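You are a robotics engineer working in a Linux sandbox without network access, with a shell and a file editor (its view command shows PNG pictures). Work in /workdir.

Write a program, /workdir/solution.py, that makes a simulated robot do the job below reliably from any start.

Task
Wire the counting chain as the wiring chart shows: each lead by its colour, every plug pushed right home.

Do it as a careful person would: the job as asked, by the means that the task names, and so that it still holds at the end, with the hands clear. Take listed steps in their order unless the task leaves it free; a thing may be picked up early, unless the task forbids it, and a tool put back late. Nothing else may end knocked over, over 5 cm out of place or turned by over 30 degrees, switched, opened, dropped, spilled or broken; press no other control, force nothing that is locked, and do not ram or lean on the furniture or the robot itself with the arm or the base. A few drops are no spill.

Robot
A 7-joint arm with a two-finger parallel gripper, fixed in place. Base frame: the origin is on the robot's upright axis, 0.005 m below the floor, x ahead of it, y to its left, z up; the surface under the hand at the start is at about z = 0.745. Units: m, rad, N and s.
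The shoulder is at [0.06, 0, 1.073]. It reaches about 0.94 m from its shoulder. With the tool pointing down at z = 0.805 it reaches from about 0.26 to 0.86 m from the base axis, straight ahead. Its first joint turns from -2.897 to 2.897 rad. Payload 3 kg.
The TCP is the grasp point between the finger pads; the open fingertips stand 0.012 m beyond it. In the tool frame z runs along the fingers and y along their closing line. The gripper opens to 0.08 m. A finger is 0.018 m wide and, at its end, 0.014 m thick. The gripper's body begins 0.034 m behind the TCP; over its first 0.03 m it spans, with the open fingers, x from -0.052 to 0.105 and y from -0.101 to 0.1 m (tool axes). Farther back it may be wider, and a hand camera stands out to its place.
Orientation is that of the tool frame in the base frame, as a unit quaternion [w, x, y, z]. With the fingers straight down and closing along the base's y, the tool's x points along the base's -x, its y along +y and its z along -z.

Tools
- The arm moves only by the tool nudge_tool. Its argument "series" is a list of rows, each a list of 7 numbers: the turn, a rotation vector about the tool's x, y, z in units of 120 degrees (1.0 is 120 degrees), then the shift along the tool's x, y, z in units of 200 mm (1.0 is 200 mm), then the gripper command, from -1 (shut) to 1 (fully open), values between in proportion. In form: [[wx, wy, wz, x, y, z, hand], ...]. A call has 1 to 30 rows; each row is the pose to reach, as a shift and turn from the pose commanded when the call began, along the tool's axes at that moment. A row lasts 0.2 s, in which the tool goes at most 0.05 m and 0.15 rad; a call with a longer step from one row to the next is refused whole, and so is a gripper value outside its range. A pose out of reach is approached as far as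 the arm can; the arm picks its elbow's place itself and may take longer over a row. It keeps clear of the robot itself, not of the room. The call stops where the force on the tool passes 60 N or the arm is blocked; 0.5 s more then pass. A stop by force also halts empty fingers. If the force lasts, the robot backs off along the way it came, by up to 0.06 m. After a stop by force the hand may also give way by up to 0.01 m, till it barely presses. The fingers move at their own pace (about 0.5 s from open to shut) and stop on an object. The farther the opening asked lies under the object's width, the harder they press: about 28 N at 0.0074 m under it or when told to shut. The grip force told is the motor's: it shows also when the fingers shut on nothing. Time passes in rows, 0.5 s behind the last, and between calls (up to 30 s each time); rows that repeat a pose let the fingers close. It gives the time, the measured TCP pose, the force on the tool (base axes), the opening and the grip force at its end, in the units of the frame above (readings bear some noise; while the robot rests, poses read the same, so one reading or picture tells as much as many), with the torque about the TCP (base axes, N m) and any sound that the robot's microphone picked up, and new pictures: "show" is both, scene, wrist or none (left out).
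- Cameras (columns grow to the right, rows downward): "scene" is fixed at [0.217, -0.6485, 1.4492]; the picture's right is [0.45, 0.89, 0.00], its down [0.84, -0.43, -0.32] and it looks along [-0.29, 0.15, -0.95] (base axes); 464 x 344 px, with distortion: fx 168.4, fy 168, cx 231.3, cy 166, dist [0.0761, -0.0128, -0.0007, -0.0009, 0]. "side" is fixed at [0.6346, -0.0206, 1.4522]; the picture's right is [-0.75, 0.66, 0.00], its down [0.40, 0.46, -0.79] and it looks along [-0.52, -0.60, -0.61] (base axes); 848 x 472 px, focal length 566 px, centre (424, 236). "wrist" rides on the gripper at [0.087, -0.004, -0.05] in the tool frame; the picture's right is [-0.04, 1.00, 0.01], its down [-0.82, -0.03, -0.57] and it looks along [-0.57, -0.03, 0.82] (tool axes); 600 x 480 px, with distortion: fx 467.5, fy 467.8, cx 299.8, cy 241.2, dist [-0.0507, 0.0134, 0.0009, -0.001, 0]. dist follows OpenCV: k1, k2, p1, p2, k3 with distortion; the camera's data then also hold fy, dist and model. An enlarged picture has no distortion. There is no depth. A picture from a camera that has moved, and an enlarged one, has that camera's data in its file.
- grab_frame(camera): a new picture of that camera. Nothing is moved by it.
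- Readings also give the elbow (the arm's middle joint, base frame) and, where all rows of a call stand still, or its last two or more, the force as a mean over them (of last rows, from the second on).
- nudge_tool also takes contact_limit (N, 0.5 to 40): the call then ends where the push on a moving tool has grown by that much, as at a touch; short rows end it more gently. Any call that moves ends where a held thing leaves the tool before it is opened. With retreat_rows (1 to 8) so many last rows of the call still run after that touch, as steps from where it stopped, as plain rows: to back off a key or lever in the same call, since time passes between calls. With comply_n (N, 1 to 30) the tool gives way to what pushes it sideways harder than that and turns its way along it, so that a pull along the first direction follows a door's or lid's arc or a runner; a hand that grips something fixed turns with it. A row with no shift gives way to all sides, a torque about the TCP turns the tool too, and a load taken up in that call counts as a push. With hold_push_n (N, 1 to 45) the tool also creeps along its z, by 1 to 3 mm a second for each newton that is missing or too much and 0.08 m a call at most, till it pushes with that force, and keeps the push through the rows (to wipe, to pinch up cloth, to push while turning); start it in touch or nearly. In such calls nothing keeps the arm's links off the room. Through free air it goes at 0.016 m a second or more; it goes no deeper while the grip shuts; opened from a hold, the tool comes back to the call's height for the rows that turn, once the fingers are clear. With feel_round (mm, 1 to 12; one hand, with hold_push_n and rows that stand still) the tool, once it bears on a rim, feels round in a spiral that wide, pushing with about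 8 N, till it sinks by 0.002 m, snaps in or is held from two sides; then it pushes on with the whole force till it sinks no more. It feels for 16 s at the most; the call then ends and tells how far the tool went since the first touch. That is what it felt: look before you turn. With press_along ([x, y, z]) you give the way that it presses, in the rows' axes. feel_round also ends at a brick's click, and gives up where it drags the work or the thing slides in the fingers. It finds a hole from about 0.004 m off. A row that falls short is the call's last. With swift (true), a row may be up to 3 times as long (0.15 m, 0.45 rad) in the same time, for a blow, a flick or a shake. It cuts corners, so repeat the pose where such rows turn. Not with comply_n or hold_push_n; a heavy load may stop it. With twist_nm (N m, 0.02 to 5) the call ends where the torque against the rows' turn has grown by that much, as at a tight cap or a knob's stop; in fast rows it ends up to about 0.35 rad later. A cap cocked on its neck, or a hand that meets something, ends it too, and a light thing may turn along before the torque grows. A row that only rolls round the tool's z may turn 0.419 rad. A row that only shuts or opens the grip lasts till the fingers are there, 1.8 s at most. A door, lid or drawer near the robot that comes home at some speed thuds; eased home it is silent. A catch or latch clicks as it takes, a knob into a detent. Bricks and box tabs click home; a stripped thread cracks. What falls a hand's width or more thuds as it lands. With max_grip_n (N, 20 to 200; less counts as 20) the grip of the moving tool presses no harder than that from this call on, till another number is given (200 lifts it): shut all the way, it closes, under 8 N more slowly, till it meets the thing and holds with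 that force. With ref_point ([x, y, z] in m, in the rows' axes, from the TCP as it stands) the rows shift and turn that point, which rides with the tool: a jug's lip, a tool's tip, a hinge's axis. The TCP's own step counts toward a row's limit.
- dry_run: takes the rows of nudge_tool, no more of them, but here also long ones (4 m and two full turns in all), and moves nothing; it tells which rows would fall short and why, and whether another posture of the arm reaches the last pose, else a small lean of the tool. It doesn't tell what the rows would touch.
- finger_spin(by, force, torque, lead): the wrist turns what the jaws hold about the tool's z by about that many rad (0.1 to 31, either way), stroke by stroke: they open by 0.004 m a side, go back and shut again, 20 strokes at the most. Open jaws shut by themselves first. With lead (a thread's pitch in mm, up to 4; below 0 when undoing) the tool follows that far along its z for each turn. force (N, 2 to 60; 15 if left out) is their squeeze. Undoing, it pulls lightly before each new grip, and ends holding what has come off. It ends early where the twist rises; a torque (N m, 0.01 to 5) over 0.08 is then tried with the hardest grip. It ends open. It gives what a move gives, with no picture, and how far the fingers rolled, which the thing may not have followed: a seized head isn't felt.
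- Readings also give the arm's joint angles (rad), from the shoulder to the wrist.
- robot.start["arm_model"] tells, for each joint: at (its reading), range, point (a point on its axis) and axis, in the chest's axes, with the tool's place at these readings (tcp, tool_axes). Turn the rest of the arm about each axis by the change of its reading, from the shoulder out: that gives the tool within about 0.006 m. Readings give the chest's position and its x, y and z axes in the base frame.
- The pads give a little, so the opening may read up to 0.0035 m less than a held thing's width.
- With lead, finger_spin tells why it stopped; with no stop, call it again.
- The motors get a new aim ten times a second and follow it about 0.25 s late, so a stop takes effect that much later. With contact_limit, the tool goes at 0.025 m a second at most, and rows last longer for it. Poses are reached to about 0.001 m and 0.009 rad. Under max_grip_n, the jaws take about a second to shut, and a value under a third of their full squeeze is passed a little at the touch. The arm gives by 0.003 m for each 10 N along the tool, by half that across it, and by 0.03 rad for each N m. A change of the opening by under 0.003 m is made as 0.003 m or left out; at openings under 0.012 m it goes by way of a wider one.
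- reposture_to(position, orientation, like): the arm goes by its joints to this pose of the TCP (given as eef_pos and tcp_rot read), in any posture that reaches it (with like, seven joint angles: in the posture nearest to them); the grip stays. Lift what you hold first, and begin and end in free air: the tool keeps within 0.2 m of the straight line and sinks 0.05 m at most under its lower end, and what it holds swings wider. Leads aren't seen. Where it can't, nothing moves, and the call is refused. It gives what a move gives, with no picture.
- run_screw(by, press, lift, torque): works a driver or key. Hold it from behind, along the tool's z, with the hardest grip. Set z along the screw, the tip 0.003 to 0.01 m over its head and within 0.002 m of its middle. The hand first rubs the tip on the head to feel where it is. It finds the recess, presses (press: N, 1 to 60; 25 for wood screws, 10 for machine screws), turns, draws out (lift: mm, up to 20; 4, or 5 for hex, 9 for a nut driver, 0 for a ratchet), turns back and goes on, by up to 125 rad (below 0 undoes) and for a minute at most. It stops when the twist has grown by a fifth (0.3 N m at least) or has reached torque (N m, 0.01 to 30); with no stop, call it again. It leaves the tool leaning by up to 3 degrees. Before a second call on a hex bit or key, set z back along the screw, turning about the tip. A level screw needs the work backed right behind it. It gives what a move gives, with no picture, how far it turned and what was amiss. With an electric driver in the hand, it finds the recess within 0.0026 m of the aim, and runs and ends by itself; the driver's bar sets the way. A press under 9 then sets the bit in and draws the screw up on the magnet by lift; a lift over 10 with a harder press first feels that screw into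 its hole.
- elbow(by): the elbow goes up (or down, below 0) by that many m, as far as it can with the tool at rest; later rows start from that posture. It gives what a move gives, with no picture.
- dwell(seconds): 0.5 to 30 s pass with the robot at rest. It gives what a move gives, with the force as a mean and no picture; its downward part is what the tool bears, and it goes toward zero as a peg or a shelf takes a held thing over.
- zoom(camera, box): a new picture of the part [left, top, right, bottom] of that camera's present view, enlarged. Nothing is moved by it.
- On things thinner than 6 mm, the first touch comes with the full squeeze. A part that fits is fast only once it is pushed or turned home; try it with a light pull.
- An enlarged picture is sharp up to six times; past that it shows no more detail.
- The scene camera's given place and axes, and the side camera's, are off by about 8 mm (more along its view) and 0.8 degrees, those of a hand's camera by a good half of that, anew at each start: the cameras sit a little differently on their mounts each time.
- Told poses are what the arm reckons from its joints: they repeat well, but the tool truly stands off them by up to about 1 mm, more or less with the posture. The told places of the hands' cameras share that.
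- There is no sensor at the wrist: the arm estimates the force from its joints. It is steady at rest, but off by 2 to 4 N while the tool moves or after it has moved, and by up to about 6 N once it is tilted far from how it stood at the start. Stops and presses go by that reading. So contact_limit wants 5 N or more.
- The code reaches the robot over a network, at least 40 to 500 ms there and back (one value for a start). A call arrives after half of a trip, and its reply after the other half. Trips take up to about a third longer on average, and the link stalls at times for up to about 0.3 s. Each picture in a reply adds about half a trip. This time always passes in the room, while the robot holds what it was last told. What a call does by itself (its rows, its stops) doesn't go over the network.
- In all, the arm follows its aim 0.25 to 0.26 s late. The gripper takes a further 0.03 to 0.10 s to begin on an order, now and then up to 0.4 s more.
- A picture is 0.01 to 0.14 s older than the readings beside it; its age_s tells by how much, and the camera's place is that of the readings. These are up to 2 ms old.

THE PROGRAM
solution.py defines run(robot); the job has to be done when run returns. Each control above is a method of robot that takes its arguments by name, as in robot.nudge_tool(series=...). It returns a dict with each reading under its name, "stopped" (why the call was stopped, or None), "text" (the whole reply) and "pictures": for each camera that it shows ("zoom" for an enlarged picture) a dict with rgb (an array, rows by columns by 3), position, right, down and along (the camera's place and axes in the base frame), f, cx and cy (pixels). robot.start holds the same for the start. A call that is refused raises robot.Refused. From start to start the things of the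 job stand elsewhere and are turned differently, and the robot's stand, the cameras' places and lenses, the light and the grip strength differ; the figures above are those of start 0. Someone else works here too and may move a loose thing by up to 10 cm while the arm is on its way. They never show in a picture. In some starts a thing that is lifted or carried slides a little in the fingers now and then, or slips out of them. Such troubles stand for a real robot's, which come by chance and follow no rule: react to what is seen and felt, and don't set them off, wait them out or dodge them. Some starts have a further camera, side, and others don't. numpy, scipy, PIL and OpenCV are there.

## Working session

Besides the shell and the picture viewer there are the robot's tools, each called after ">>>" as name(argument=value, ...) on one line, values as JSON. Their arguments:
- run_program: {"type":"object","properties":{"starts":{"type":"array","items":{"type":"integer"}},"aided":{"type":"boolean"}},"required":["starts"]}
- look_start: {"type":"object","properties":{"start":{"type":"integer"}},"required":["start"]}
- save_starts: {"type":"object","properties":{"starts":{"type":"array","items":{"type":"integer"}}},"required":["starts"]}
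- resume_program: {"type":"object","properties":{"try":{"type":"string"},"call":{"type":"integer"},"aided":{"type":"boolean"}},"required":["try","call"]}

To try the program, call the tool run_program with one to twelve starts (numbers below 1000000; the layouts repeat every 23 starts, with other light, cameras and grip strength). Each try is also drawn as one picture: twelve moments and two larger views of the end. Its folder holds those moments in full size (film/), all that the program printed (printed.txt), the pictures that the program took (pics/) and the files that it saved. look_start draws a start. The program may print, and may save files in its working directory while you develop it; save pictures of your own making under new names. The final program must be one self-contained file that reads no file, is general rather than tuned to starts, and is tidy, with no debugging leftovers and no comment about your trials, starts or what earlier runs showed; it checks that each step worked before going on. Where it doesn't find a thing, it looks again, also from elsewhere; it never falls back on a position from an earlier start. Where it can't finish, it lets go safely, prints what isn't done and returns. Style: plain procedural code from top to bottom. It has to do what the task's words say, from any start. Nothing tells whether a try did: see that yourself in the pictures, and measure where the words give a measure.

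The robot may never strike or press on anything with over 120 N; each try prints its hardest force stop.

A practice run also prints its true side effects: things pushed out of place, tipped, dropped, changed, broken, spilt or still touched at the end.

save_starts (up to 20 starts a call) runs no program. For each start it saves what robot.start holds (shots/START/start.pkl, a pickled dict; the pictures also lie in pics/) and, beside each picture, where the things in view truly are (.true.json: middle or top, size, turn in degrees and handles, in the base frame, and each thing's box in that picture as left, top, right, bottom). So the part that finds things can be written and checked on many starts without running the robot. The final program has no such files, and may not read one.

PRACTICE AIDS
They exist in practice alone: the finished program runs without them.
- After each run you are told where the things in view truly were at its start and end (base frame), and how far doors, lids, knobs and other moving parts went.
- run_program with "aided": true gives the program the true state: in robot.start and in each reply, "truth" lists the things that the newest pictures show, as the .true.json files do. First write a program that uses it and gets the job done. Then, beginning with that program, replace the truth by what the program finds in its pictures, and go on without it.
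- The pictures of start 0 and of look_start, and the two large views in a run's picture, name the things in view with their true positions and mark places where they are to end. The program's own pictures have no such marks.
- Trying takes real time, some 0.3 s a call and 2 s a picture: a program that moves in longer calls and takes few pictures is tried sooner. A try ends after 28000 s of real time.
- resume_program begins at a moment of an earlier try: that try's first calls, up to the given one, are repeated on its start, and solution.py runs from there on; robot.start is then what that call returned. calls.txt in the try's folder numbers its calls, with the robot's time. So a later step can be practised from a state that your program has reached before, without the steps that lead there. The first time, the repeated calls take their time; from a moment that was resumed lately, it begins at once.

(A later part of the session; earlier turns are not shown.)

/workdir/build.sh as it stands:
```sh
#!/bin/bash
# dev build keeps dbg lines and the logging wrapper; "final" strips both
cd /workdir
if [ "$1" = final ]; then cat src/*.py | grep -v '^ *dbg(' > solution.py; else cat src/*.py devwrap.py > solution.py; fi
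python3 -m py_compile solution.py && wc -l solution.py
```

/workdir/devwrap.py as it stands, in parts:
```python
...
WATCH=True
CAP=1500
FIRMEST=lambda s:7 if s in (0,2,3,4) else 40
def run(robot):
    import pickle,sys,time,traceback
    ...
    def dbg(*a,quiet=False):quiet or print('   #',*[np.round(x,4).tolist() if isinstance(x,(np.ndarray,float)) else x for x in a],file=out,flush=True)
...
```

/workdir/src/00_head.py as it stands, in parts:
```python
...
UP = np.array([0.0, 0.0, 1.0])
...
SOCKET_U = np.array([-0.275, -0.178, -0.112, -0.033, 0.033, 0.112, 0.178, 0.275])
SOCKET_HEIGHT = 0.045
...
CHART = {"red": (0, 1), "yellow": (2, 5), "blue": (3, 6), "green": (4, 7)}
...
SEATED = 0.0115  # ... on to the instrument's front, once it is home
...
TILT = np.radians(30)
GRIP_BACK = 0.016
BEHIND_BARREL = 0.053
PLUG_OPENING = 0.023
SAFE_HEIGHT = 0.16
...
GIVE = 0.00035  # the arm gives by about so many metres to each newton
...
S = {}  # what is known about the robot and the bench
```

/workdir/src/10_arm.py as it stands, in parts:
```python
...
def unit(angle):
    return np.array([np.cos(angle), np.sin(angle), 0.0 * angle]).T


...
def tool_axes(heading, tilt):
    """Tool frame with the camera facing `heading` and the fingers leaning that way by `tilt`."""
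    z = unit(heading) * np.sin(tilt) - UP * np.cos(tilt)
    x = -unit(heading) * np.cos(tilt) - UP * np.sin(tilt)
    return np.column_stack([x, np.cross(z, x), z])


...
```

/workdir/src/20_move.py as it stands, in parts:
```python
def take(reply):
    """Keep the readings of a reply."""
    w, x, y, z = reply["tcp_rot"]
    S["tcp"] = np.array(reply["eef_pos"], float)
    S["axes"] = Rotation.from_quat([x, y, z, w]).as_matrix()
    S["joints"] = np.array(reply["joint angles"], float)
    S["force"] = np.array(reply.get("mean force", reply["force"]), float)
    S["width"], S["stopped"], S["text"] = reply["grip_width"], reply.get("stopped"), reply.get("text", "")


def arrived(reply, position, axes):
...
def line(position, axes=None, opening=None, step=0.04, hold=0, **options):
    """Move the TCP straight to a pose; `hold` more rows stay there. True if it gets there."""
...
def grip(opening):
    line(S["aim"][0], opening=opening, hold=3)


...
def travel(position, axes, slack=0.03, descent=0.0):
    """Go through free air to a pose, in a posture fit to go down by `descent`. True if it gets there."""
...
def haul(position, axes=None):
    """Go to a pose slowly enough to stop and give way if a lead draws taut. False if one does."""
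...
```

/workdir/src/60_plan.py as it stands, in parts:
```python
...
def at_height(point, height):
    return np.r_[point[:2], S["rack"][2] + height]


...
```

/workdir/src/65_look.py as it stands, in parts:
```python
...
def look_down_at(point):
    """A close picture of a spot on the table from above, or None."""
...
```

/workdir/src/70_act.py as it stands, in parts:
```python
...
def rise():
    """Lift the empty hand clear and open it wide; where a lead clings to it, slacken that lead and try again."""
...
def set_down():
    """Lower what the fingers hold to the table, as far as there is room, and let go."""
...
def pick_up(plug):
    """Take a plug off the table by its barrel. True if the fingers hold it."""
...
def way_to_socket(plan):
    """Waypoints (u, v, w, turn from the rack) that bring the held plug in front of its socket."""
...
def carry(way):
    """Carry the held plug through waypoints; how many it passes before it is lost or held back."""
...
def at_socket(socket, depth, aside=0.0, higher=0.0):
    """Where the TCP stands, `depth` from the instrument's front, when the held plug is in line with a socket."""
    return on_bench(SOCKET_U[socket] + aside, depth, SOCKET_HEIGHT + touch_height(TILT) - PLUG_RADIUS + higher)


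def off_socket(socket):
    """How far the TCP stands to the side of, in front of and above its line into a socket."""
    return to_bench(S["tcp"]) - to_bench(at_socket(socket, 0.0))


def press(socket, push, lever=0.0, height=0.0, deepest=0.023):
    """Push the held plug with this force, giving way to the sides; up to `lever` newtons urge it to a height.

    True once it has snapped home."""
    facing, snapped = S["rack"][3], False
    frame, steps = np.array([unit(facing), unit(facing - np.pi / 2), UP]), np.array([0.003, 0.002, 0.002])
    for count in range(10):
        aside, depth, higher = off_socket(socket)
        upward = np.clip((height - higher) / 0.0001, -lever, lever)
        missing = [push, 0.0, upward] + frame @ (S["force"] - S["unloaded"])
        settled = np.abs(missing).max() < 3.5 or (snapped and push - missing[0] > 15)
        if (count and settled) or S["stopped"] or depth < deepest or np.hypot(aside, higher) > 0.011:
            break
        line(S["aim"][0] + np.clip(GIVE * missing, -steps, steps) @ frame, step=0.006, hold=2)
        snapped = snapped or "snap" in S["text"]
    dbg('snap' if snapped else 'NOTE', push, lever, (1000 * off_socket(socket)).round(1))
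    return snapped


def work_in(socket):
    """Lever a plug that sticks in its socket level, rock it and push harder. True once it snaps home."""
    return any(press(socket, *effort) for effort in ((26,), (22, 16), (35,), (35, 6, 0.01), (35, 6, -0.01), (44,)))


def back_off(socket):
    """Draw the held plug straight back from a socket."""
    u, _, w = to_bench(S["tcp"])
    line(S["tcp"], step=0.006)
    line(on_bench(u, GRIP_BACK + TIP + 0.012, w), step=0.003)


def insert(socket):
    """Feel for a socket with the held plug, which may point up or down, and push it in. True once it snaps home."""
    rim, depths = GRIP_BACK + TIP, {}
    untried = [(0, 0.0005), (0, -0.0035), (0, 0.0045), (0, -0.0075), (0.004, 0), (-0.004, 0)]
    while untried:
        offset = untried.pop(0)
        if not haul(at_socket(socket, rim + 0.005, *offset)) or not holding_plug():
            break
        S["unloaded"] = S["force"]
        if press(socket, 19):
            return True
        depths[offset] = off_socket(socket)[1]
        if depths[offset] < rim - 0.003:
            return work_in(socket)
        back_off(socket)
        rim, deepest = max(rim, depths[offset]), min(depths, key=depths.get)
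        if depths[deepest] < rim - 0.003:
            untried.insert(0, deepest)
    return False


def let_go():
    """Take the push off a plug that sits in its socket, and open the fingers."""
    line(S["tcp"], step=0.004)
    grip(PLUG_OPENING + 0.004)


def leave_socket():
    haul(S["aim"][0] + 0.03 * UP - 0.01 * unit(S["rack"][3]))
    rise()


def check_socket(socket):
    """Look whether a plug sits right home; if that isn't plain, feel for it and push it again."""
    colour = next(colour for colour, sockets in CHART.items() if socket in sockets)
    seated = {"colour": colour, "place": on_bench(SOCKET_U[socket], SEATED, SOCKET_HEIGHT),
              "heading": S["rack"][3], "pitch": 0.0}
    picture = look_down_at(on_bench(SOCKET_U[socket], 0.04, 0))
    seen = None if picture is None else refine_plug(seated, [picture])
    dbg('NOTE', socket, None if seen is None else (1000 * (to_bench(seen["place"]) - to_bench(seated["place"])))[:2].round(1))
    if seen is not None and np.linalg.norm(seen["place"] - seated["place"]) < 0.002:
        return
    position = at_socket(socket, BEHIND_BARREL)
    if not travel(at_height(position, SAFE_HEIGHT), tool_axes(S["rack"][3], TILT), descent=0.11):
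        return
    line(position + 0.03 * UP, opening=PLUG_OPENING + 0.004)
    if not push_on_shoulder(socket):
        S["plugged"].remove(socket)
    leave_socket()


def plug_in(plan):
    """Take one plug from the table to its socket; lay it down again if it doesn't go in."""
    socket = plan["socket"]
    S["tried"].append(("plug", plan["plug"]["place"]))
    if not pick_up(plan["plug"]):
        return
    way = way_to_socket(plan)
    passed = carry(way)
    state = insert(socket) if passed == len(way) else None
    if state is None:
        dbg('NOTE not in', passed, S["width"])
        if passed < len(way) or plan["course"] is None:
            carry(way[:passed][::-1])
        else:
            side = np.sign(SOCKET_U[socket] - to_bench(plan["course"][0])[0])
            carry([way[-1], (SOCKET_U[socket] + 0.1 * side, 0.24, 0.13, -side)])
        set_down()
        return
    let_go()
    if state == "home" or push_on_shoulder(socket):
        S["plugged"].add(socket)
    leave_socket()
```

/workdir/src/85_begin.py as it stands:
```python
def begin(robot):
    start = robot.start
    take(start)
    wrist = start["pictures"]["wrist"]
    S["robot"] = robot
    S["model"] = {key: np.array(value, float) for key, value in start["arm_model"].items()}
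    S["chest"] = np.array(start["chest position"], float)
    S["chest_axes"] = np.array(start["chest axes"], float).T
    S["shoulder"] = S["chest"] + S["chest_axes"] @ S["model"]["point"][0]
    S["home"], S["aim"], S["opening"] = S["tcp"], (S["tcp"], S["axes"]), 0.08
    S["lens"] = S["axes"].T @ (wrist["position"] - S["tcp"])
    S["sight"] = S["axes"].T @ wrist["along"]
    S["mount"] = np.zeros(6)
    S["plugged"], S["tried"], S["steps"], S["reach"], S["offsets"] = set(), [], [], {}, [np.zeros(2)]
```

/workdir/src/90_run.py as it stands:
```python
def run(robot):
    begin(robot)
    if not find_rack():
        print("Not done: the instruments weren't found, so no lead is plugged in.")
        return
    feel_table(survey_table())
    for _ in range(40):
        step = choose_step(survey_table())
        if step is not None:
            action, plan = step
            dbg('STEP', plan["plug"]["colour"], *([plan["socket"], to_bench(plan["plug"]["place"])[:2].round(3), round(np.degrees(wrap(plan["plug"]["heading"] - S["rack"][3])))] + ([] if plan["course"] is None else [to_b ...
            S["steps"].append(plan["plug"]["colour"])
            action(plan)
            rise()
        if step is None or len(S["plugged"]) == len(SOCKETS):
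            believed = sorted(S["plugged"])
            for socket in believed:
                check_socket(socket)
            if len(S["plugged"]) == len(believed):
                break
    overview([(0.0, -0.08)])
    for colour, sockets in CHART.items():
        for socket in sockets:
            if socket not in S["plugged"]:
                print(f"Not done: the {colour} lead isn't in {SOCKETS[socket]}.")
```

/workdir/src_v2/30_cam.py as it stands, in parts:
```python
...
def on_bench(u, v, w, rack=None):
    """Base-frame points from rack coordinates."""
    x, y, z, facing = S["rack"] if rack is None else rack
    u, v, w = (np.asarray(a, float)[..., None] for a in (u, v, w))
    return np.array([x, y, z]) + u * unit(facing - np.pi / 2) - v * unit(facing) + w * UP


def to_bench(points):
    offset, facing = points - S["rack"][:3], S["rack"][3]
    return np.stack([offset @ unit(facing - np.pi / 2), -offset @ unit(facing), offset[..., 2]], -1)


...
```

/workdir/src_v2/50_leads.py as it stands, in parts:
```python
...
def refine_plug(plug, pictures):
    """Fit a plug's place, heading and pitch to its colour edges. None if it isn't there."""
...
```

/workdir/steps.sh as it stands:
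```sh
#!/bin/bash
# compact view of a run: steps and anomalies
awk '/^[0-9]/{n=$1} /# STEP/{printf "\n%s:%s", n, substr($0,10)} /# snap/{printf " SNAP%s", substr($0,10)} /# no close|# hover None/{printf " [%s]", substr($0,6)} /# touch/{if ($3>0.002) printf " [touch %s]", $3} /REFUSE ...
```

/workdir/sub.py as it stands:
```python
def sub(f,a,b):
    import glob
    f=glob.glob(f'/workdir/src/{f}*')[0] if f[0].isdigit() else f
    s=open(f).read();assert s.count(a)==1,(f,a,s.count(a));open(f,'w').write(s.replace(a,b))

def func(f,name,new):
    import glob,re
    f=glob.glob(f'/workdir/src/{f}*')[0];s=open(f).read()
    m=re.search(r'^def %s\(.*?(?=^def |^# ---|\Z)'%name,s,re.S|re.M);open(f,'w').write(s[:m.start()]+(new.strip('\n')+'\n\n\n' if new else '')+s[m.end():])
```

```bash
cd /workdir; for s in 7 6 11; do echo "== $s"; ./steps.sh runs/015_start$s | sed -E 's/\(\[-?[0-9]+, [0-9]+, [678]\], 90\)//g; s/\[[0-9]+ heard: pop\]/pop/g; s/, /,/g; s/\[\(\[/</g; s/\),\]/>/g' | cut -c1-620; done
```

```text
== 7

65: B 4 0.0007 <-276,32,47],94> [19 0.0 [0.2,33.7,-1.8]] [26 0.0 [0.5,32.5,-1.5]] SNAP 22 16 [0.3,29.2,0.5] pop
97: B 8 0.0015 <-276,32,47],98> [19 0.0 [0.2,34.5,-3.0]] [26 0.0 [0.0,33.2,-3.0]] SNAP 22 16 [0.1,29.3,3.2] pop
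130: B 12 0.001 <-275,33,49],102> [19 0.0 [-0.4,40.0,-0.5]] [19 0.0 [0.7,36.6,-6.8]] [26 0.0 [0.7,34.6,-6.3]] [22 16 [0.7,31.4,-0.4]] SNAP 35 0.0 [0.8,28.8,-0.3] pop
169: B -4 0 <-275,35,44],86> [19 0.0 [0.7,30.8,3.3]] [26 0.0 [0.7,30.8,3.4]] SNAP 22 16 [0.7,28.5,2.6] pop [touch 0.0035]
198: B -8 0 <-276,35,41],83> [19 0.0 [-1.8,36.5,1.8]] [19 0.0 [-1.3,36.5,-6.0]] [19 0.0 [-1.9,36.3,4.6]] [19 0.0 [-0.7,36.3,-7.1]] [19 0.0 [3.8,36.4,0.9]] [19 0.0 [-4.4,36.2,-0.3]]
264: B 0 0.002 <-276,33,44],90> [19 0.0 [0.3,32.3,2.0]] SNAP 26 0.0 [0.2,27.9,2.1] pop
291: S 0 0 <-276,33,47],90> [19 0.0 [0.1,32.5,0.2]] [released <-275,14,46],90>] [back <-275,14,46],90>] [gripped 0.0022 <-275,14,46],90>] [0.002 <-275,14,47],88>] [30 4 [-2.2,46.6,2.6]] SNAP 48 4 [-1.9,44.4,1.4] [0.0022 <-275,9,47],88>] pop
336: S 0 0 <-276,33,47],90> [19 0.0 [-0.1,31.7,-0.2]] [released <-275,13,46],90>] [back <-275,13,46],90>] [gripped 0.0023 <-275,13,46],90>] [0.002 <-275,13,47],89>] SNAP 30 4 [-2.3,44.6,0.1] [0.0023 <-276,9,46],90>] pop
380: S 0 0 <-276,33,46],90> [19 0.0 [0.1,32.6,-0.3]] [released <-275,14,46],90>] [back <-275,14,46],90>] [gripped 0.0022 <-275,14,46],90>] [0.002 <-275,14,47],88>] [30 4 [-4.8,47.5,2.0]] SNAP 48 4 [-3.5,44.4,1.5] [0.0022 <-276,9,47],88>] pop
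428: S 0 0 <-276,33,47],90> [19 0.0 [0.3,32.3,-0.3]] [released <-275,14,46],90>] [back <-275,14,46],90>] [gripped 0.0023 <-275,14,46],90>] [0.002 <-275,14,47],89>] SNAP 30 4 [-3.3,45.9,1.5] [0.0023 <-276,10,47],89>] pop
real time 703 cpu 8
== 6

66: B 4 0.0007 <-275,33,46],94> [19 0.0 [-0.5,33.5,-1.6]] [26 0.0 [-0.3,32.7,-1.5]] [22 16 [-0.0,32.7,-0.6]] [35 0.0 [-0.5,31.7,-0.5]] [35 6 [-0.3,31.6,-0.4]] SNAP 35 6 [-0.0,27.7,-0.5] pop
100: B 8 0.0015 <-275,32,46],98> [19 0.0 [-0.2,34.8,-3.4]] [26 0.0 [-0.4,34.2,-3.4]] [22 16 [0.0,33.4,0.5]] [35 0.0 [0.1,32.2,0.8]] [35 6 [0.3,31.9,1.5]] [35 6 [0.0,31.8,1.3]] SNAP 44 0.0 [-0.0,27.5,1.5] pop
141: B 12 0.001 <-274,33,48],102> [19 0.0 [-0.9,38.7,-0.1]] [19 0.0 [-0.1,35.3,-6.5]] [26 0.0 [-0.2,35.1,-6.6]] [22 16 [-0.7,32.8,-0.9]] [35 0.0 [-0.8,31.8,-0.8]] SNAP 35 6 [-0.0,27.7,0.2] pop
181: B -4 0 <-276,35,43],86> [19 0.0 [-0.6,34.7,3.1]] [26 0.0 [-0.2,31.4,3.5]] [22 16 [-0.5,31.5,1.0]] [35 0.0 [-0.2,30.4,1.1]] SNAP 35 6 [-0.2,26.7,2.2] pop [touch 0.0039]
218: B -8 0 <-275,36,39],83> [19 0.0 [-1.6,35.0,0.8]] [26 0.0 [-2.3,34.9,1.1]] [22 16 [-2.3,34.8,0.4]] [35 0.0 [3.2,22.4,0.9]] [35 6 [3.2,22.4,0.9]] [35 6 [3.2,22.4,0.9]] [44 0.0 [3.2,22.4,0.9]]
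247: B 0 0.002 <-273,33,44],90> [19 0.0 [-0.2,32.3,1.6]] [26 0.0 [-0.3,31.4,1.9]] [22 16 [-0.1,31.2,0.5]] SNAP 35 0.0 [0.0,26.4,0.7] pop
279: S 0 0 <-274,34,45],90> [19 0.0 [-0.0,32.1,0.2]] [released <-275,15,45],90>] [back <-275,15,45],90>] [gripped 0.0022 <-274,15,45],90>] [0.002 <-274,15,46],88>] [30 4 [-3.6,47.8,2.7]] [48 4 [-6.7,46.9,3.5]] [0.0022 <-277,13,46],85>] [0.004 <-275,13,47],85>] [30 4 [-3.2,47.3,4.3]] [48 4 [-3.9,46.9,5.0]] [0.0022 <-276,13,47],83>] [0.0 <-275,13,45],89>] [30 4 [-3.0,47.9,0.9]] SNAP 48 4 [-2.0,43.6,-0.7] [0.0022 <-275,9,45],90>] pop
346: S 0 0 <-273,34,46],90> [19 0.0 [-0.4,31.9,0.2]] [released <-275,14,45],90>] [back <-275,14,45],90>] [gripped 0.0022 <-274,15,45],90>] [0.002 <-274,15,46],87>] [30 4 [-2.8,48.1,2.3]] [48 4 [-6.0,46.8,2.0]] [0.0022 <-277,13,46],87>] [0.004 <-275,10,46],87>] [30 4 [-2.0,44.4,3.9]] [48 4 [-3.0,43.9,3.7]] [0.0022 <-275,10,46],86>] [0.0 <-275,9,45],89>] [30 4 [-1.1,43.6,0.1]] [48 4 [-1.9,43.2,0.0]] [0.0022 <-275,9,45],90>] pop
419: S 0 0 <-274,34,45],90> [19 0.0 [-0.5,31.2,-0.1]] [released <-275,14,45],90>] [back <-275,14,45],90>] [gripped 0.0019 <-274,15,45],90>] [0.002 <-274,15,45],89>] [30 4 [-3.2,47.8,3.8]] SNAP 48 4 [-1.5,43.5,0.8] [0.0019 <-275,9,45],90>] pop
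465: S 0 0 <-276,33,46],90> [19 0.0 [-0.5,34.6,0.1]] [released [,]] [back [,]] [gripped 0.0 [,]] [0.002 [,]] [30 4 [0.1,32.9,2.8]] [48 4 [0.1,32.9,2.8]] [0.0 [,]] [0.004 [,]] [30 4 [-0.9,34.0,3.7]] [48 4 [-0.9,34.0,3.7]] [0.0 [,]] [0.0 [,]] [30 4 [-1.1,34.9,0.2]] [48 4 [-1.1,34.9,0.2]] [0.0 [,]]
real time 933 cpu 9
== 11

65: B 4 0.0007 <-32,34,45],94> [19 0.0 [0.2,32.4,-1.5]] [26 0.0 [0.1,31.1,-1.1]] SNAP 22 16 [0.0,27.7,-0.5] pop
95: B 8 0.0015 <-32,33,45],98> [19 0.0 [0.1,34.3,-3.0]] [26 0.0 [-0.1,32.8,-3.3]] [22 16 [-0.0,31.8,-1.0]] [35 0.0 [0.1,31.7,-0.8]] [35 6 [0.1,31.5,-0.5]] SNAP 35 6 [0.2,28.1,0.7] pop
128: B 12 0.001 <-32,33,48],102> [19 0.0 [-0.5,39.1,0.0]] [19 0.0 [0.2,35.1,-6.3]] [26 0.0 [0.4,33.7,-6.1]] SNAP 22 16 [0.1,28.8,1.3] pop
167: B -4 0 <-32,35,43],86> [19 0.0 [-0.1,31.7,3.6]] [26 0.0 [0.1,30.7,3.8]] SNAP 22 16 [0.2,26.9,1.2] pop [touch 0.0046]
199: B -8 0 <-32,37,38],82> [19 0.0 [0.3,35.2,1.5]] [19 0.0 [-0.5,35.4,-2.9]] [19 0.0 [1.0,35.2,4.8]] [19 0.0 [-1.3,35.5,-7.5]] [19 0.0 [3.4,35.5,1.1]] [19 0.0 [-3.8,35.4,0.4]]
265: B 0 0.002 <-32,34,43],90> [19 0.0 [-0.1,32.3,1.7]] SNAP 26 0.0 [0.1,27.5,1.7] pop
293: S 0 0 <-32,34,45],90> [19 0.0 [-0.1,32.0,0.5]] [released <-33,14,45],90>] [back <-33,14,45],90>] [gripped 0.002 <-32,14,45],90>] [0.002 <-32,14,45],88>] SNAP 30 4 [1.2,45.2,0.9] [0.002 <-32,10,45],89>] pop
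336: S 0 0 <-32,33,44],90> [19 0.0 [0.7,31.7,1.0]] [released <-32,14,45],90>] [back <-32,14,45],90>] [gripped 0.002 <-32,14,45],90>] [0.002 <-32,14,45],89>] SNAP 30 4 [0.7,44.2,0.7] [0.002 <-32,9,45],90>] pop
380: S 0 0 <-32,34,44],90> [19 0.0 [0.3,32.1,0.6]] [released <-32,14,45],90>] [back <-32,14,45],90>] [gripped 0.002 <-32,14,45],90>] [0.002 <-32,14,45],88>] SNAP 30 4 [1.0,44.7,2.0] [0.002 <-32,10,45],88>] pop
423: S 0 0 <-32,34,44],90> [19 0.0 [0.3,32.3,0.1]] [released <-32,15,44],90>] [back <-32,15,44],90>] [gripped 0.002 <-32,15,44],90>] [0.002 <-32,15,45],89>] SNAP 30 4 [0.6,44.5,2.2] [0.002 <-32,10,45],88>] pop
real time 693 cpu 8
```

```bash
cd /workdir && python3 - <<'E'
from sub import *
func('70','press','''
def press(socket, push, lever=0.0, height=0.0, deepest=0.023):
    """Push the held plug with this force, giving way to the sides; up to `lever` newtons urge it into line.

    True once it has snapped home."""
    facing = S["rack"][3]
    frame, steps = np.array([unit(facing), unit(facing - np.pi / 2), UP]), np.array([0.003, 0.002, 0.002])
    for count in range(10):
        aside, depth, higher = off_socket(socket)
        wanted = np.r_[push, np.clip([-aside / 0.0003, (height - higher) / 0.0001], -lever, lever)]
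        applied = frame @ (S["unloaded"] - S["force"])
        settled = np.abs(wanted - applied).max() < 3.5 or (S["snapped"] and applied[0] > 15)
        if (count and settled) or S["stopped"] or depth < deepest or np.hypot(aside, higher) > 0.011:
            break
        line(S["aim"][0] + np.clip(GIVE * (wanted - applied), -steps, steps) @ frame, step=0.006, hold=2)
    dbg('snap' if S["snapped"] else 'NOTE', push, lever, (1000 * off_socket(socket)).round(1))
    return S["snapped"]
''')
func('70','work_in','''
def work_in(socket):
    """Lever a plug that sticks in its socket level, rock it and push harder. True if it is in deep enough to stay."""
    if press(socket, 26) or press(socket, 22, 16):
        return True
    _, depth, higher = off_socket(socket)
    return (any(press(socket, *effort) for effort in ((35,), (35, 6, 0.01), (35, 6, -0.01), (44,)))
            or (0.026 < depth < 0.034 and abs(higher) < 0.003))
''')
sub('70','and push it in. True once it snaps home."""','and push it in. True if it can be let go."""')
sub('70','''        S["unloaded"] = S["force"]
        if press''','''        S["unloaded"], S["snapped"] = S["force"], False
        if press''')
sub('10','''reply.get("stopped"), reply.get("text", "")
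''','''reply.get("stopped"), reply.get("text", "")
    S["snapped"] = S.get("snapped") or "snap" in S["text"]
''')
func('70','leave_socket','''
def lay_aside(socket, side):
    """Lay the held plug down on the table, some way off a socket that didn't take it."""
    carry([(SOCKET_U[socket], 0.11, 0.13, 0.0), (SOCKET_U[socket] + 0.1 * side, 0.22, 0.13, -side)])
    set_down()


def push_home(socket):
    """With the open fingers about a plug in this socket, shut them behind its barrel, where they can't slide, and push.

    A plug that still doesn't go home is pulled out and laid aside."""
    haul(at_socket(socket, BEHIND_BARREL))
    S["unloaded"], S["snapped"] = S["force"], False
    grip(0.0)
    there = S["width"] > 0.0008
    home = there and (any(press(socket, 48, 8, height, 0.038) for height in (0.0, 0.002, -0.001))
                      or 0.038 < off_socket(socket)[1] < SHOULDER_HOME)
    dbg('NOTE shoulder', S["width"], home)
    let_go()
    if home:
        return
    S["plugged"].remove(socket)
    if there:
        haul(at_socket(socket, GRIP_BACK + SEATED + 0.003))
        grip(0.0)
        back_off(socket)
        lay_aside(socket, np.sign(SOCKET_U[socket] - SOCKET_U[list(CHART[lead_of(socket)])].mean()))


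def leave_socket():
    haul(S["aim"][0] + 0.03 * UP - 0.01 * unit(S["rack"][3]))
    rise()


def lead_of(socket):
    return next(colour for colour, sockets in CHART.items() if socket in sockets)
''')
func('70','check_socket','''
def check_socket(socket):
    """Look whether a plug sits right home; if that isn't plain, feel for it and push it again."""
    seated = {"colour": lead_of(socket), "place": on_bench(SOCKET_U[socket], SEATED, SOCKET_HEIGHT),
              "heading": S["rack"][3], "pitch": 0.0}
    picture = look_down_at(on_bench(SOCKET_U[socket], 0.04, 0))
    seen = None if picture is None else refine_plug(seated, [picture])
    dbg('NOTE', socket, None if seen is None else (1000 * (to_bench(seen["place"]) - to_bench(seated["place"])))[:2].round(1))
    if seen is not None and np.linalg.norm(seen["place"] - seated["place"]) < 0.0028:
        return
    position = at_socket(socket, BEHIND_BARREL)
    if travel(at_height(position, SAFE_HEIGHT), tool_axes(S["rack"][3], TILT), descent=0.11):
        line(position + 0.03 * UP, opening=PLUG_OPENING + 0.004)
        push_home(socket)
        leave_socket()
''')
func('70','plug_in','''
def plug_in(plan):
    """Take one plug from the table to its socket; lay it down again if it doesn't go in."""
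    socket = plan["socket"]
    S["tried"].append(("plug", plan["plug"]["place"]))
    if not pick_up(plan["plug"]):
        return
    way = way_to_socket(plan)
    passed = carry(way)
    if passed == len(way) and insert(socket):
        let_go()
        S["plugged"].add(socket)
        if not S["snapped"]:
            push_home(socket)
        leave_socket()
    elif passed == len(way) and plan["course"] is not None:
        dbg('NOTE not in', passed, S["width"])
        back_off(socket)
        lay_aside(socket, np.sign(SOCKET_U[socket] - to_bench(plan["course"][0])[0]))
    else:
        dbg('NOTE not in', passed, S["width"])
        if passed == len(way):
            back_off(socket)
        carry(way[:passed][::-1])
        set_down()
''')
sub('00','BEHIND_BARREL = 0.053\n','''BEHIND_BARREL = 0.053  # this far from an instrument, the fingers shut on the cable of a plug in it
SHOULDER_HOME = 0.0452  # ... and they can push on to less than this only if the plug is home
''')
sub('85','S["plugged"], S["tried"], S["steps"], S["reach"], S["offsets"] = set(), [], [], {}, [np.zeros(2)]','S["plugged"], S["tried"], S["steps"], S["reach"] = set(), [], [], {}')
sub('90','range(40)','range(32)')
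sub('devwrap.py','FIRMEST=lambda s:7 if s in (0,2,3,4) else 40\n','')
sub('devwrap.py','CAP=1500','CAP=2000')
E
./build.sh; cat judge.py
```

```text
1365 solution.py
from lib import *
# seated positions from the last truth of aided runs, in the program's rack frame
for d in sys.argv[1:]:
    L,pics=open_run(d);T={}
    for p in pics[-2:]:
        for t in p['truth'] or []:
            if 'plug' in t['name']:
                b=to_bench(np.array(t['centre']));k=abs(SOCKET_U-b[0]).argmin();T[k,t['name'][0]]=((b-[SOCKET_U[k],0,0])*1000).round(1).tolist()
    print(d,' '.join(f'{k}{c}{v}' for (k,c),v in sorted(T.items())))
Traceback (most recent call last):
  File "<stdin>", line 33, in <module>
  File "/workdir/sub.py", line 4, in sub
    s=open(f).read();assert s.count(a)==1,(f,a,s.count(a));open(f,'w').write(s.replace(a,b))
                            ^^^^^^^^^^^^^
AssertionError: ('/workdir/src/10_arm.py', 'reply.get("stopped"), reply.get("text", "")\n', 0)
```

>>> run_program(starts=[101,102,103,104,105,106,107,108,109,110,111,112])

```text
start 101: the program crashed; ended at 210 s after 104 calls; force stops 0; side effects: none; picture: runs/016_start101/film.png
truly, at the start (base frame, m): red lead middle [0.586, 0.104, 0.745]; red plug middle [0.604, 0.324, 0.749], turned -28.0 degrees; red plug middle [0.608, -0.12, 0.749], turned -132.0 degrees; yellow lead middle [0.703, 0.148, 0.745]; yellow plug middle [0.637, 0.345, 0.749], turned -118.0 degrees; yellow plug middle [0.643, -0.056, 0.749], turned -35.0 degrees; blue lead middle [0.555, 0.26, 0.746]; blue plug middle [0.609, 0.477, 0.749], turned 165.0 degrees; blue plug middle [0.516, 0.04, 0.749], turned 33.0 degrees; green lead middle [0.569, 0.349, 0.745]; green plug middle [0.599, 0.571,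 0.749], turned -142.0 degrees; green plug middle [0.557, 0.126, 0.749], turned -12.0 degrees
truly, at the end (base frame, m): red lead middle [0.585, 0.104, 0.745]; red plug middle [0.604, 0.324, 0.749], turned 156.0 degrees; red plug middle [0.608, -0.12, 0.749], turned -167.0 degrees; yellow lead middle [0.578, 0.214, 0.755]; yellow plug middle [0.506, 0.412, 0.749], turned -166.0 degrees; yellow plug middle [0.747, 0.112, 0.787], turned 169.0 degrees; blue lead middle [0.556, 0.26, 0.746]; blue plug middle [0.609, 0.477, 0.749], turned 170.0 degrees; blue plug middle [0.516, 0.04, 0.749], turned 177.0 degrees; green lead middle [0.569, 0.349, 0.745]; green plug middle [0.599, 0.571, 0.749], turned 174.0 degrees; green plug middle [0.557, 0.126, 0.749], turned 179.0 degrees
Traceback (most recent call last):
  File "solution.py", line 1360, in run
    try:_run(W())
        ~~~~^^^^^
  File "solution.py", line 1307, in run
    action(plan)
    ~~~~~~^^^^^^
  File "solution.py", line 1274, in plug_in
    if state == "home" or push_on_shoulder(socket):
                          ^^^^^^^^^^^^^^^^
NameError: name 'push_on_shoulder' is not defined

start 102: the program crashed; ended at 201 s after 82 calls; force stops 0; side effects: none; picture: runs/016_start102/film.png
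truly, at the start (base frame, m): red lead middle [0.552, 0.109, 0.736]; red plug middle [0.614, 0.32, 0.74], turned -23.0 degrees; red plug middle [0.564, -0.112, 0.74], turned -178.0 degrees; yellow lead middle [0.699, 0.162, 0.736]; yellow plug middle [0.689, 0.383, 0.74], turned 11.0 degrees; yellow plug middle [0.634, -0.048, 0.74], turned -27.0 degrees; blue lead middle [0.417, 0.224, 0.736]; blue plug middle [0.355, 0.433, 0.74], turned -6.0 degrees; blue plug middle [0.439, 0.003, 0.74], turned -156.0 degrees; green lead middle [0.484, 0.227, 0.736]; green plug middle [0.493, 0.449, 0.74], turned -178.0 degrees; green plug middle [0.516, 0.012, 0.74], turned 11.0 degrees
truly, at the end (base frame, m): red lead middle [0.567, 0.336, 0.743]; red plug middle [0.711, 0.466, 0.778], turned 64.0 degrees; red plug middle [0.551, 0.131, 0.74], turned -160.0 degrees; yellow lead middle [0.699, 0.162, 0.736]; yellow plug middle [0.689, 0.383, 0.74], turned 11.0 degrees; yellow plug middle [0.634, -0.048, 0.74], turned -27.0 degrees; blue lead middle [0.417, 0.224, 0.736]; blue plug middle [0.355, 0.433, 0.74], turned -6.0 degrees; blue plug middle [0.439, 0.003, 0.74], turned -156.0 degrees; green lead middle [0.484, 0.227, 0.736]; green plug middle [0.493, 0.449, 0.74], turned -178.0 degrees; green plug middle [0.516, 0.012, 0.74], turned -162.0 degrees
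Traceback (most recent call last):
  File "solution.py", line 1360, in run
    try:_run(W())
        ~~~~^^^^^
  File "solution.py", line 1307, in run
    action(plan)
    ~~~~~~^^^^^^
  File "solution.py", line 1274, in plug_in
    if state == "home" or push_on_shoulder(socket):
                          ^^^^^^^^^^^^^^^^
NameError: name 'push_on_shoulder' is not defined

start 103: the program crashed; ended at 161 s after 78 calls; force stops 0; side effects: none; picture: runs/016_start103/film.png
truly, at the start (base frame, m): red lead middle [0.733, -0.057, 0.751]; red plug middle [0.77, 0.161, 0.756], turned 95.0 degrees; red plug middle [0.766, -0.264, 0.756], turned -37.0 degrees; yellow lead middle [0.749, 0.035, 0.754]; yellow plug middle [0.782, 0.246, 0.756], turned 33.0 degrees; yellow plug middle [0.65, -0.166, 0.756], turned 92.0 degrees; blue lead middle [0.575, -0.027, 0.751]; blue plug middle [0.646, 0.179, 0.756], turned 137.0 degrees; blue plug middle [0.58, -0.246, 0.756], turned -141.0 degrees; green lead middle [0.731, 0.214, 0.754]; green plug middle [0.706, 0.434, 0.756], turned -158.0 degrees; green plug middle [0.796, 0.007, 0.756], turned 14.0 degrees
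truly, at the end (base frame, m): red lead middle [0.734, -0.057, 0.751]; red plug middle [0.77, 0.161, 0.756], turned 171.0 degrees; red plug middle [0.766, -0.264, 0.756], turned -150.0 degrees; yellow lead middle [0.632, 0.072, 0.759]; yellow plug middle [0.495, 0.245, 0.756], turned -133.0 degrees; yellow plug middle [0.807, -0.037, 0.793], turned 176.0 degrees; blue lead middle [0.575, -0.028, 0.751]; blue plug middle [0.646, 0.179, 0.756], turned 145.0 degrees; blue plug middle [0.58, -0.246, 0.756], turned -141.0 degrees; green lead middle [0.725, 0.21, 0.753]; green plug middle [0.704, 0.428, 0.756], turned -156.0 degrees; green plug middle [0.792, 0.006, 0.757], turned -78.0 degrees
Traceback (most recent call last):
  File "solution.py", line 1360, in run
    try:_run(W())
        ~~~~^^^^^
  File "solution.py", line 1307, in run
    action(plan)
    ~~~~~~^^^^^^
  File "solution.py", line 1274, in plug_in
    if state == "home" or push_on_shoulder(socket):
                          ^^^^^^^^^^^^^^^^
NameError: name 'push_on_shoulder' is not defined

start 104: the program crashed; ended at 188 s after 80 calls; force stops 0; side effects: none; picture: runs/016_start104/film.png
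truly, at the start (base frame, m): red lead middle [0.658, 0.098, 0.734]; red plug middle [0.629, 0.31, 0.738], turned 155.0 degrees; red plug middle [0.617, -0.12, 0.738], turned -177.0 degrees; yellow lead middle [0.702, 0.254, 0.734]; yellow plug middle [0.634, 0.465, 0.738], turned -174.0 degrees; yellow plug middle [0.764, 0.039, 0.738], turned -162.0 degrees; blue lead middle [0.533, 0.041, 0.735]; blue plug middle [0.544, 0.264, 0.738], turned 134.0 degrees; blue plug middle [0.531, -0.18, 0.738], turned -147.0 degrees; green lead middle [0.539, 0.12, 0.735]; green plug middle [0.579, 0.34, 0.738], turned -39.0 degrees; green plug middle [0.535, -0.102, 0.738], turned 102.0 degrees
truly, at the end (base frame, m): red lead middle [0.652, 0.101, 0.734]; red plug middle [0.63, 0.317, 0.738], turned -159.0 degrees; red plug middle [0.617, -0.12, 0.738], turned 172.0 degrees; yellow lead middle [0.585, 0.079, 0.742]; yellow plug middle [0.776, 0.003, 0.776], turned 5.0 degrees; yellow plug middle [0.469, 0.253, 0.739], turned -173.0 degrees; blue lead middle [0.533, 0.041, 0.735]; blue plug middle [0.544, 0.264, 0.738], turned -178.0 degrees; blue plug middle [0.531, -0.18, 0.738], turned -161.0 degrees; green lead middle [0.539, 0.12, 0.735]; green plug middle [0.579, 0.34, 0.738], turned 179.0 degrees; green plug middle [0.535, -0.102, 0.738], turned -172.0 degrees
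Traceback (most recent call last):
  File "solution.py", line 1360, in run
    try:_run(W())
        ~~~~^^^^^
  File "solution.py", line 1307, in run
    action(plan)
    ~~~~~~^^^^^^
  File "solution.py", line 1274, in plug_in
    if state == "home" or push_on_shoulder(socket):
                          ^^^^^^^^^^^^^^^^
NameError: name 'push_on_shoulder' is not defined

start 105: the program crashed; ended at 167 s after 78 calls; force stops 0; side effects: none; picture: runs/016_start105/film.png
truly, at the start (base frame, m): red lead middle [0.633, 0.31, 0.738]; red plug middle [0.572, 0.499, 0.741], turned 23.0 degrees; red plug middle [0.733, 0.158, 0.741], turned 19.0 degrees; yellow lead middle [0.656, 0.239, 0.737]; yellow plug middle [0.665, 0.464, 0.741], turned 7.0 degrees; yellow plug middle [0.647, 0.014, 0.741], turned -23.0 degrees; blue lead middle [0.422, 0.244, 0.737]; blue plug middle [0.488, 0.433, 0.741], turned -68.0 degrees; blue plug middle [0.494, 0.058, 0.741], turned 8.0 degrees; green lead middle [0.55, 0.28, 0.737]; green plug middle [0.636, 0.484, 0.741], turned -123.0 degrees; green plug middle [0.517, 0.061, 0.741], turned -20.0 degrees
truly, at the end (base frame, m): red lead middle [0.529, 0.431, 0.75]; red plug middle [0.735, 0.407, 0.779], turned 35.0 degrees; red plug middle [0.406, 0.575, 0.741], turned -3.0 degrees; yellow lead middle [0.656, 0.239, 0.737]; yellow plug middle [0.665, 0.464, 0.741], turned 177.0 degrees; yellow plug middle [0.647, 0.014, 0.741], turned 178.0 degrees; blue lead middle [0.422, 0.244, 0.737]; blue plug middle [0.488, 0.433, 0.741], turned 142.0 degrees; blue plug middle [0.494, 0.058, 0.741], turned 8.0 degrees; green lead middle [0.649, 0.234, 0.739]; green plug middle [0.643, 0.441, 0.741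], turned -80.0 degrees; green plug middle [0.528, 0.066, 0.741], turned 122.0 degrees
Traceback (most recent call last):
  File "solution.py", line 1360, in run
    try:_run(W())
        ~~~~^^^^^
  File "solution.py", line 1307, in run
    action(plan)
    ~~~~~~^^^^^^
  File "solution.py", line 1274, in plug_in
    if state == "home" or push_on_shoulder(socket):
                          ^^^^^^^^^^^^^^^^
NameError: name 'push_on_shoulder' is not defined

start 106: the program crashed; ended at 181 s after 84 calls; force stops 0; side effects: none; picture: runs/016_start106/film.png
truly, at the start (base frame, m): red lead middle [0.66, 0.152, 0.742]; red plug middle [0.693, 0.362, 0.745], turned -164.0 degrees; red plug middle [0.572, -0.053, 0.745], turned -1.0 degrees; yellow lead middle [0.594, 0.226, 0.74]; yellow plug middle [0.596, 0.424, 0.745], turned -49.0 degrees; yellow plug middle [0.713, 0.048, 0.745], turned -132.0 degrees; blue lead middle [0.369, 0.121, 0.741]; blue plug middle [0.422, 0.324, 0.745], turned -31.0 degrees; blue plug middle [0.451, -0.062, 0.745], turned -112.0 degrees; green lead middle [0.516, 0.211, 0.74]; green plug middle [0.472, 0.419, 0.745], turned -140.0 degrees; green plug middle [0.545, -0.005, 0.745], turned -153.0 degrees
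truly, at the end (base frame, m): red lead middle [0.517, 0.467, 0.75]; red plug middle [0.36, 0.613, 0.745], turned -156.0 degrees; red plug middle [0.723, 0.412, 0.782], turned 155.0 degrees; yellow lead middle [0.593, 0.226, 0.74]; yellow plug middle [0.596, 0.424, 0.745], turned 139.0 degrees; yellow plug middle [0.713, 0.048, 0.745], turned -139.0 degrees; blue lead middle [0.369, 0.121, 0.741]; blue plug middle [0.422, 0.324, 0.745], turned -31.0 degrees; blue plug middle [0.451, -0.062, 0.745], turned -112.0 degrees; green lead middle [0.516, 0.211, 0.74]; green plug middle [0.472, 0.419, 0.745], turned -146.0 degrees; green plug middle [0.545, -0.005, 0.745], turned -153.0 degrees
Traceback (most recent call last):
  File "solution.py", line 1360, in run
    try:_run(W())
        ~~~~^^^^^
  File "solution.py", line 1307, in run
    action(plan)
    ~~~~~~^^^^^^
  File "solution.py", line 1274, in plug_in
    if state == "home" or push_on_shoulder(socket):
                          ^^^^^^^^^^^^^^^^
NameError: name 'push_on_shoulder' is not defined

start 107: the program crashed; ended at 165 s after 82 calls; force stops 0; side effects: none; picture: runs/016_start107/film.png
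truly, at the start (base frame, m): red lead middle [0.546, 0.136, 0.736]; red plug middle [0.537, 0.334, 0.738], turned -54.0 degrees; red plug middle [0.592, -0.066, 0.738], turned -30.0 degrees; yellow lead middle [0.659, 0.185, 0.734]; yellow plug middle [0.647, 0.39, 0.738], turned -36.0 degrees; yellow plug middle [0.739, -0.021, 0.738], turned -174.0 degrees; blue lead middle [0.498, 0.286, 0.734]; blue plug middle [0.439, 0.502, 0.738], turned 11.0 degrees; blue plug middle [0.557, 0.069, 0.738], turned -73.0 degrees; green lead middle [0.516, 0.107, 0.735]; green plug middle [0.551, 0.293, 0.738], turned -68.0 degrees; green plug middle [0.508, -0.113, 0.738], turned 178.0 degrees
truly, at the end (base frame, m): red lead middle [0.546, 0.136, 0.736]; red plug middle [0.537, 0.334, 0.738], turned -54.0 degrees; red plug middle [0.592, -0.066, 0.738], turned -30.0 degrees; yellow lead middle [0.543, 0.158, 0.744]; yellow plug middle [0.736, 0.084, 0.775], turned -1.0 degrees; yellow plug middle [0.409, 0.328, 0.738], turned -161.0 degrees; blue lead middle [0.498, 0.286, 0.734]; blue plug middle [0.439, 0.502, 0.738], turned -165.0 degrees; blue plug middle [0.557, 0.069, 0.738], turned -72.0 degrees; green lead middle [0.516, 0.108, 0.735]; green plug middle [0.551, 0.294, 0.738], turned -67.0 degrees; green plug middle [0.508, -0.113, 0.738], turned 174.0 degrees
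Traceback (most recent call last):
  File "solution.py", line 1360, in run
    try:_run(W())
        ~~~~^^^^^
  File "solution.py", line 1307, in run
    action(plan)
    ~~~~~~^^^^^^
  File "solution.py", line 1274, in plug_in
    if state == "home" or push_on_shoulder(socket):
                          ^^^^^^^^^^^^^^^^
NameError: name 'push_on_shoulder' is not defined

start 108: the program crashed; ended at 169 s after 76 calls; force stops 0; side effects: none; picture: runs/016_start108/film.png
truly, at the start (base frame, m): red lead middle [0.081, -0.573, 0.746]; red plug middle [0.281, -0.539, 0.75], turned 144.0 degrees; red plug middle [-0.134, -0.55, 0.75], turned 104.0 degrees; yellow lead middle [0.241, -0.687, 0.746]; yellow plug middle [0.434, -0.638, 0.75], turned -79.0 degrees; yellow plug middle [0.033, -0.68, 0.75], turned -91.0 degrees; blue lead middle [0.057, -0.475, 0.746]; blue plug middle [0.272, -0.506, 0.75], turned -129.0 degrees; blue plug middle [-0.142, -0.397, 0.75], turned -143.0 degrees; green lead middle [0.079, -0.626, 0.747]; green plug middle [0.279, -0.64, 0.75], turned 177.0 degrees; green plug middle [-0.12, -0.617, 0.75], turned 124.0 degrees
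truly, at the end (base frame, m): red lead middle [0.081, -0.573, 0.746]; red plug middle [0.282, -0.539, 0.75], turned 128.0 degrees; red plug middle [-0.134, -0.55, 0.75], turned 98.0 degrees; yellow lead middle [0.241, -0.686, 0.746]; yellow plug middle [0.434, -0.638, 0.75], turned 110.0 degrees; yellow plug middle [0.032, -0.68, 0.75], turned 106.0 degrees; blue lead middle [0.057, -0.475, 0.746]; blue plug middle [0.272, -0.506, 0.75], turned 60.0 degrees; blue plug middle [-0.142, -0.397, 0.75], turned 46.0 degrees; green lead middle [0.021, -0.55, 0.753]; green plug middle [-0.173, -0.487, 0.75], turned -81.0 degrees; green plug middle [0.122, -0.722, 0.788], turned 49.0 degrees
Traceback (most recent call last):
  File "solution.py", line 1360, in run
    try:_run(W())
        ~~~~^^^^^
  File "solution.py", line 1307, in run
    action(plan)
    ~~~~~~^^^^^^
  File "solution.py", line 1274, in plug_in
    if state == "home" or push_on_shoulder(socket):
                          ^^^^^^^^^^^^^^^^
NameError: name 'push_on_shoulder' is not defined

start 109: the program crashed; ended at 156 s after 82 calls; force stops 0; side effects: none; picture: runs/016_start109/film.png
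truly, at the start (base frame, m): red lead middle [0.066, -0.581, 0.748]; red plug middle [0.276, -0.541, 0.751], turned -79.0 degrees; red plug middle [-0.111, -0.707, 0.751], turned -52.0 degrees; yellow lead middle [0.154, -0.576, 0.748]; yellow plug middle [0.375, -0.579, 0.751], turned -173.0 degrees; yellow plug middle [-0.051, -0.625, 0.751], turned 106.0 degrees; blue lead middle [0.066, -0.535, 0.749]; blue plug middle [0.256, -0.483, 0.752], turned -117.0 degrees; blue plug middle [-0.154, -0.535, 0.751], turned 94.0 degrees; green lead middle [0.336, -0.566, 0.748]; green plug middle [0.547, -0.492, 0.751], turned 139.0 degrees; green plug middle [0.135, -0.664, 0.751], turned 127.0 degrees
truly, at the end (base frame, m): red lead middle [0.066, -0.581, 0.748]; red plug middle [0.276, -0.541, 0.751], turned 79.0 degrees; red plug middle [-0.111, -0.707, 0.751], turned 119.0 degrees; yellow lead middle [0.155, -0.576, 0.748]; yellow plug middle [0.375, -0.579, 0.751], turned -172.0 degrees; yellow plug middle [-0.051, -0.625, 0.751], turned 125.0 degrees; blue lead middle [0.127, -0.542, 0.755]; blue plug middle [-0.073, -0.492, 0.751], turned -69.0 degrees; blue plug middle [0.253, -0.703, 0.789], turned 83.0 degrees; green lead middle [0.336, -0.566, 0.748]; green plug middle [0.547, -0.492, 0.751], turned 139.0 degrees; green plug middle [0.135, -0.664, 0.751], turned 127.0 degrees
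Traceback (most recent call last):
  File "solution.py", line 1360, in run
    try:_run(W())
        ~~~~^^^^^
  File "solution.py", line 1307, in run
    action(plan)
    ~~~~~~^^^^^^
  File "solution.py", line 1274, in plug_in
    if state == "home" or push_on_shoulder(socket):
                          ^^^^^^^^^^^^^^^^
NameError: name 'push_on_shoulder' is not defined

start 110: the program crashed; ended at 273 s after 122 calls; force stops 0; side effects: none; picture: runs/016_start110/film.png
truly, at the start (base frame, m): red lead middle [0.242, -0.652, 0.752]; red plug middle [0.456, -0.659, 0.756], turned 132.0 degrees; red plug middle [0.022, -0.633, 0.756], turned 102.0 degrees; yellow lead middle [0.144, -0.554, 0.752]; yellow plug middle [0.345, -0.616, 0.756], turned -144.0 degrees; yellow plug middle [-0.069, -0.583, 0.756], turned -91.0 degrees; blue lead middle [0.093, -0.446, 0.752]; blue plug middle [0.318, -0.463, 0.756], turned 80.0 degrees; blue plug middle [-0.123, -0.411, 0.756], turned -134.0 degrees; green lead middle [0.134, -0.481, 0.752]; green plug middle [0.355, -0.515, 0.756], turned 72.0 degrees; green plug middle [-0.082, -0.49, 0.756], turned 105.0 degrees
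truly, at the end (base frame, m): red lead middle [0.411, -0.503, 0.764]; red plug middle [0.564, -0.354, 0.756], turned 144.0 degrees; red plug middle [0.352, -0.693, 0.794], turned 63.0 degrees; yellow lead middle [0.142, -0.549, 0.752]; yellow plug middle [0.335, -0.612, 0.756], turned 37.0 degrees; yellow plug middle [-0.069, -0.583, 0.756], turned 97.0 degrees; blue lead middle [0.093, -0.446, 0.752]; blue plug middle [0.318, -0.463, 0.756], turned 80.0 degrees; blue plug middle [-0.123, -0.411, 0.756], turned -134.0 degrees; green lead middle [0.135, -0.481, 0.752]; green plug middle [0.355, -0.515, 0.756], turned 85.0 degrees; green plug middle [-0.082, -0.49, 0.756], turned 111.0 degrees
Traceback (most recent call last):
  File "solution.py", line 1360, in run
    try:_run(W())
        ~~~~^^^^^
  File "solution.py", line 1307, in run
    action(plan)
    ~~~~~~^^^^^^
  File "solution.py", line 1274, in plug_in
    if state == "home" or push_on_shoulder(socket):
                          ^^^^^^^^^^^^^^^^
NameError: name 'push_on_shoulder' is not defined

start 111: the program crashed; ended at 221 s after 101 calls; force stops 0; side effects: none; picture: runs/016_start111/film.png
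truly, at the start (base frame, m): red lead middle [0.293, -0.669, 0.753]; red plug middle [0.506, -0.641, 0.757], turned 115.0 degrees; red plug middle [0.077, -0.67, 0.757], turned -98.0 degrees; yellow lead middle [0.115, -0.63, 0.753]; yellow plug middle [0.324, -0.57, 0.757], turned 119.0 degrees; yellow plug middle [-0.091, -0.588, 0.757], turned -140.0 degrees; blue lead middle [0.206, -0.413, 0.753]; blue plug middle [0.41, -0.467, 0.757], turned -148.0 degrees; blue plug middle [-0.009, -0.358, 0.757], turned -133.0 degrees; green lead middle [0.127, -0.534, 0.753]; green plug middle [0.327, -0.515, 0.757], turned 143.0 degrees; green plug middle [-0.044, -0.416, 0.757], turned -157.0 degrees; sample vial middle [-0.569, -0.445, 0.994], turned 107.0 degrees
truly, at the end (base frame, m): red lead middle [0.43, -0.533, 0.76]; red plug middle [0.357, -0.73, 0.795], turned -179.0 degrees; red plug middle [0.59, -0.397, 0.757], turned -83.0 degrees; yellow lead middle [0.115, -0.628, 0.753]; yellow plug middle [0.324, -0.57, 0.757], turned 119.0 degrees; yellow plug middle [-0.091, -0.588, 0.757], turned 46.0 degrees; blue lead middle [0.206, -0.413, 0.753]; blue plug middle [0.41, -0.467, 0.757], turned 37.0 degrees; blue plug middle [-0.009, -0.358, 0.757], turned -133.0 degrees; green lead middle [0.127, -0.534, 0.753]; green plug middle [0.327, -0.515, 0.757], turned 142.0 degrees; green plug middle [-0.044, -0.416, 0.757], turned 23.0 degrees
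Traceback (most recent call last):
  File "solution.py", line 1360, in run
    try:_run(W())
        ~~~~^^^^^
  File "solution.py", line 1307, in run
    action(plan)
    ~~~~~~^^^^^^
  File "solution.py", line 1274, in plug_in
    if state == "home" or push_on_shoulder(socket):
                          ^^^^^^^^^^^^^^^^
NameError: name 'push_on_shoulder' is not defined

start 112: the program crashed; ended at 207 s after 99 calls; force stops 0; side effects: none; picture: runs/016_start112/film.png
truly, at the start (base frame, m): red lead middle [0.615, 0.129, 0.737]; red plug middle [0.587, 0.352, 0.741], turned 11.0 degrees; red plug middle [0.632, -0.096, 0.741], turned -161.0 degrees; yellow lead middle [0.707, 0.2, 0.737]; yellow plug middle [0.628, 0.411, 0.741], turned 20.0 degrees; yellow plug middle [0.787, -0.01, 0.741], turned -36.0 degrees; blue lead middle [0.484, 0.093, 0.737]; blue plug middle [0.535, 0.305, 0.741], turned -133.0 degrees; blue plug middle [0.542, -0.104, 0.741], turned -142.0 degrees; green lead middle [0.743, 0.231, 0.738]; green plug middle [0.689, 0.433, 0.741], turned -121.0 degrees; green plug middle [0.679, 0.024, 0.741], turned -53.0 degrees
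truly, at the end (base frame, m): red lead middle [0.606, 0.128, 0.737]; red plug middle [0.585, 0.351, 0.741], turned 174.0 degrees; red plug middle [0.633, -0.096, 0.741], turned -172.0 degrees; yellow lead middle [0.707, 0.2, 0.737]; yellow plug middle [0.628, 0.411, 0.741], turned -161.0 degrees; yellow plug middle [0.787, -0.01, 0.741], turned -159.0 degrees; blue lead middle [0.484, 0.093, 0.737]; blue plug middle [0.535, 0.305, 0.741], turned -133.0 degrees; blue plug middle [0.542, -0.104, 0.741], turned -142.0 degrees; green lead middle [0.649, 0.035, 0.745]; green plug middle [0.665, -0.167, 0.741], turned 42.0 degrees; green plug middle [0.772, 0.185, 0.779], turned -175.0 degrees
Traceback (most recent call last):
  File "solution.py", line 1360, in run
    try:_run(W())
        ~~~~^^^^^
  File "solution.py", line 1307, in run
    action(plan)
    ~~~~~~^^^^^^
  File "solution.py", line 1274, in plug_in
    if state == "home" or push_on_shoulder(socket):
                          ^^^^^^^^^^^^^^^^
NameError: name 'push_on_shoulder' is not defined
```

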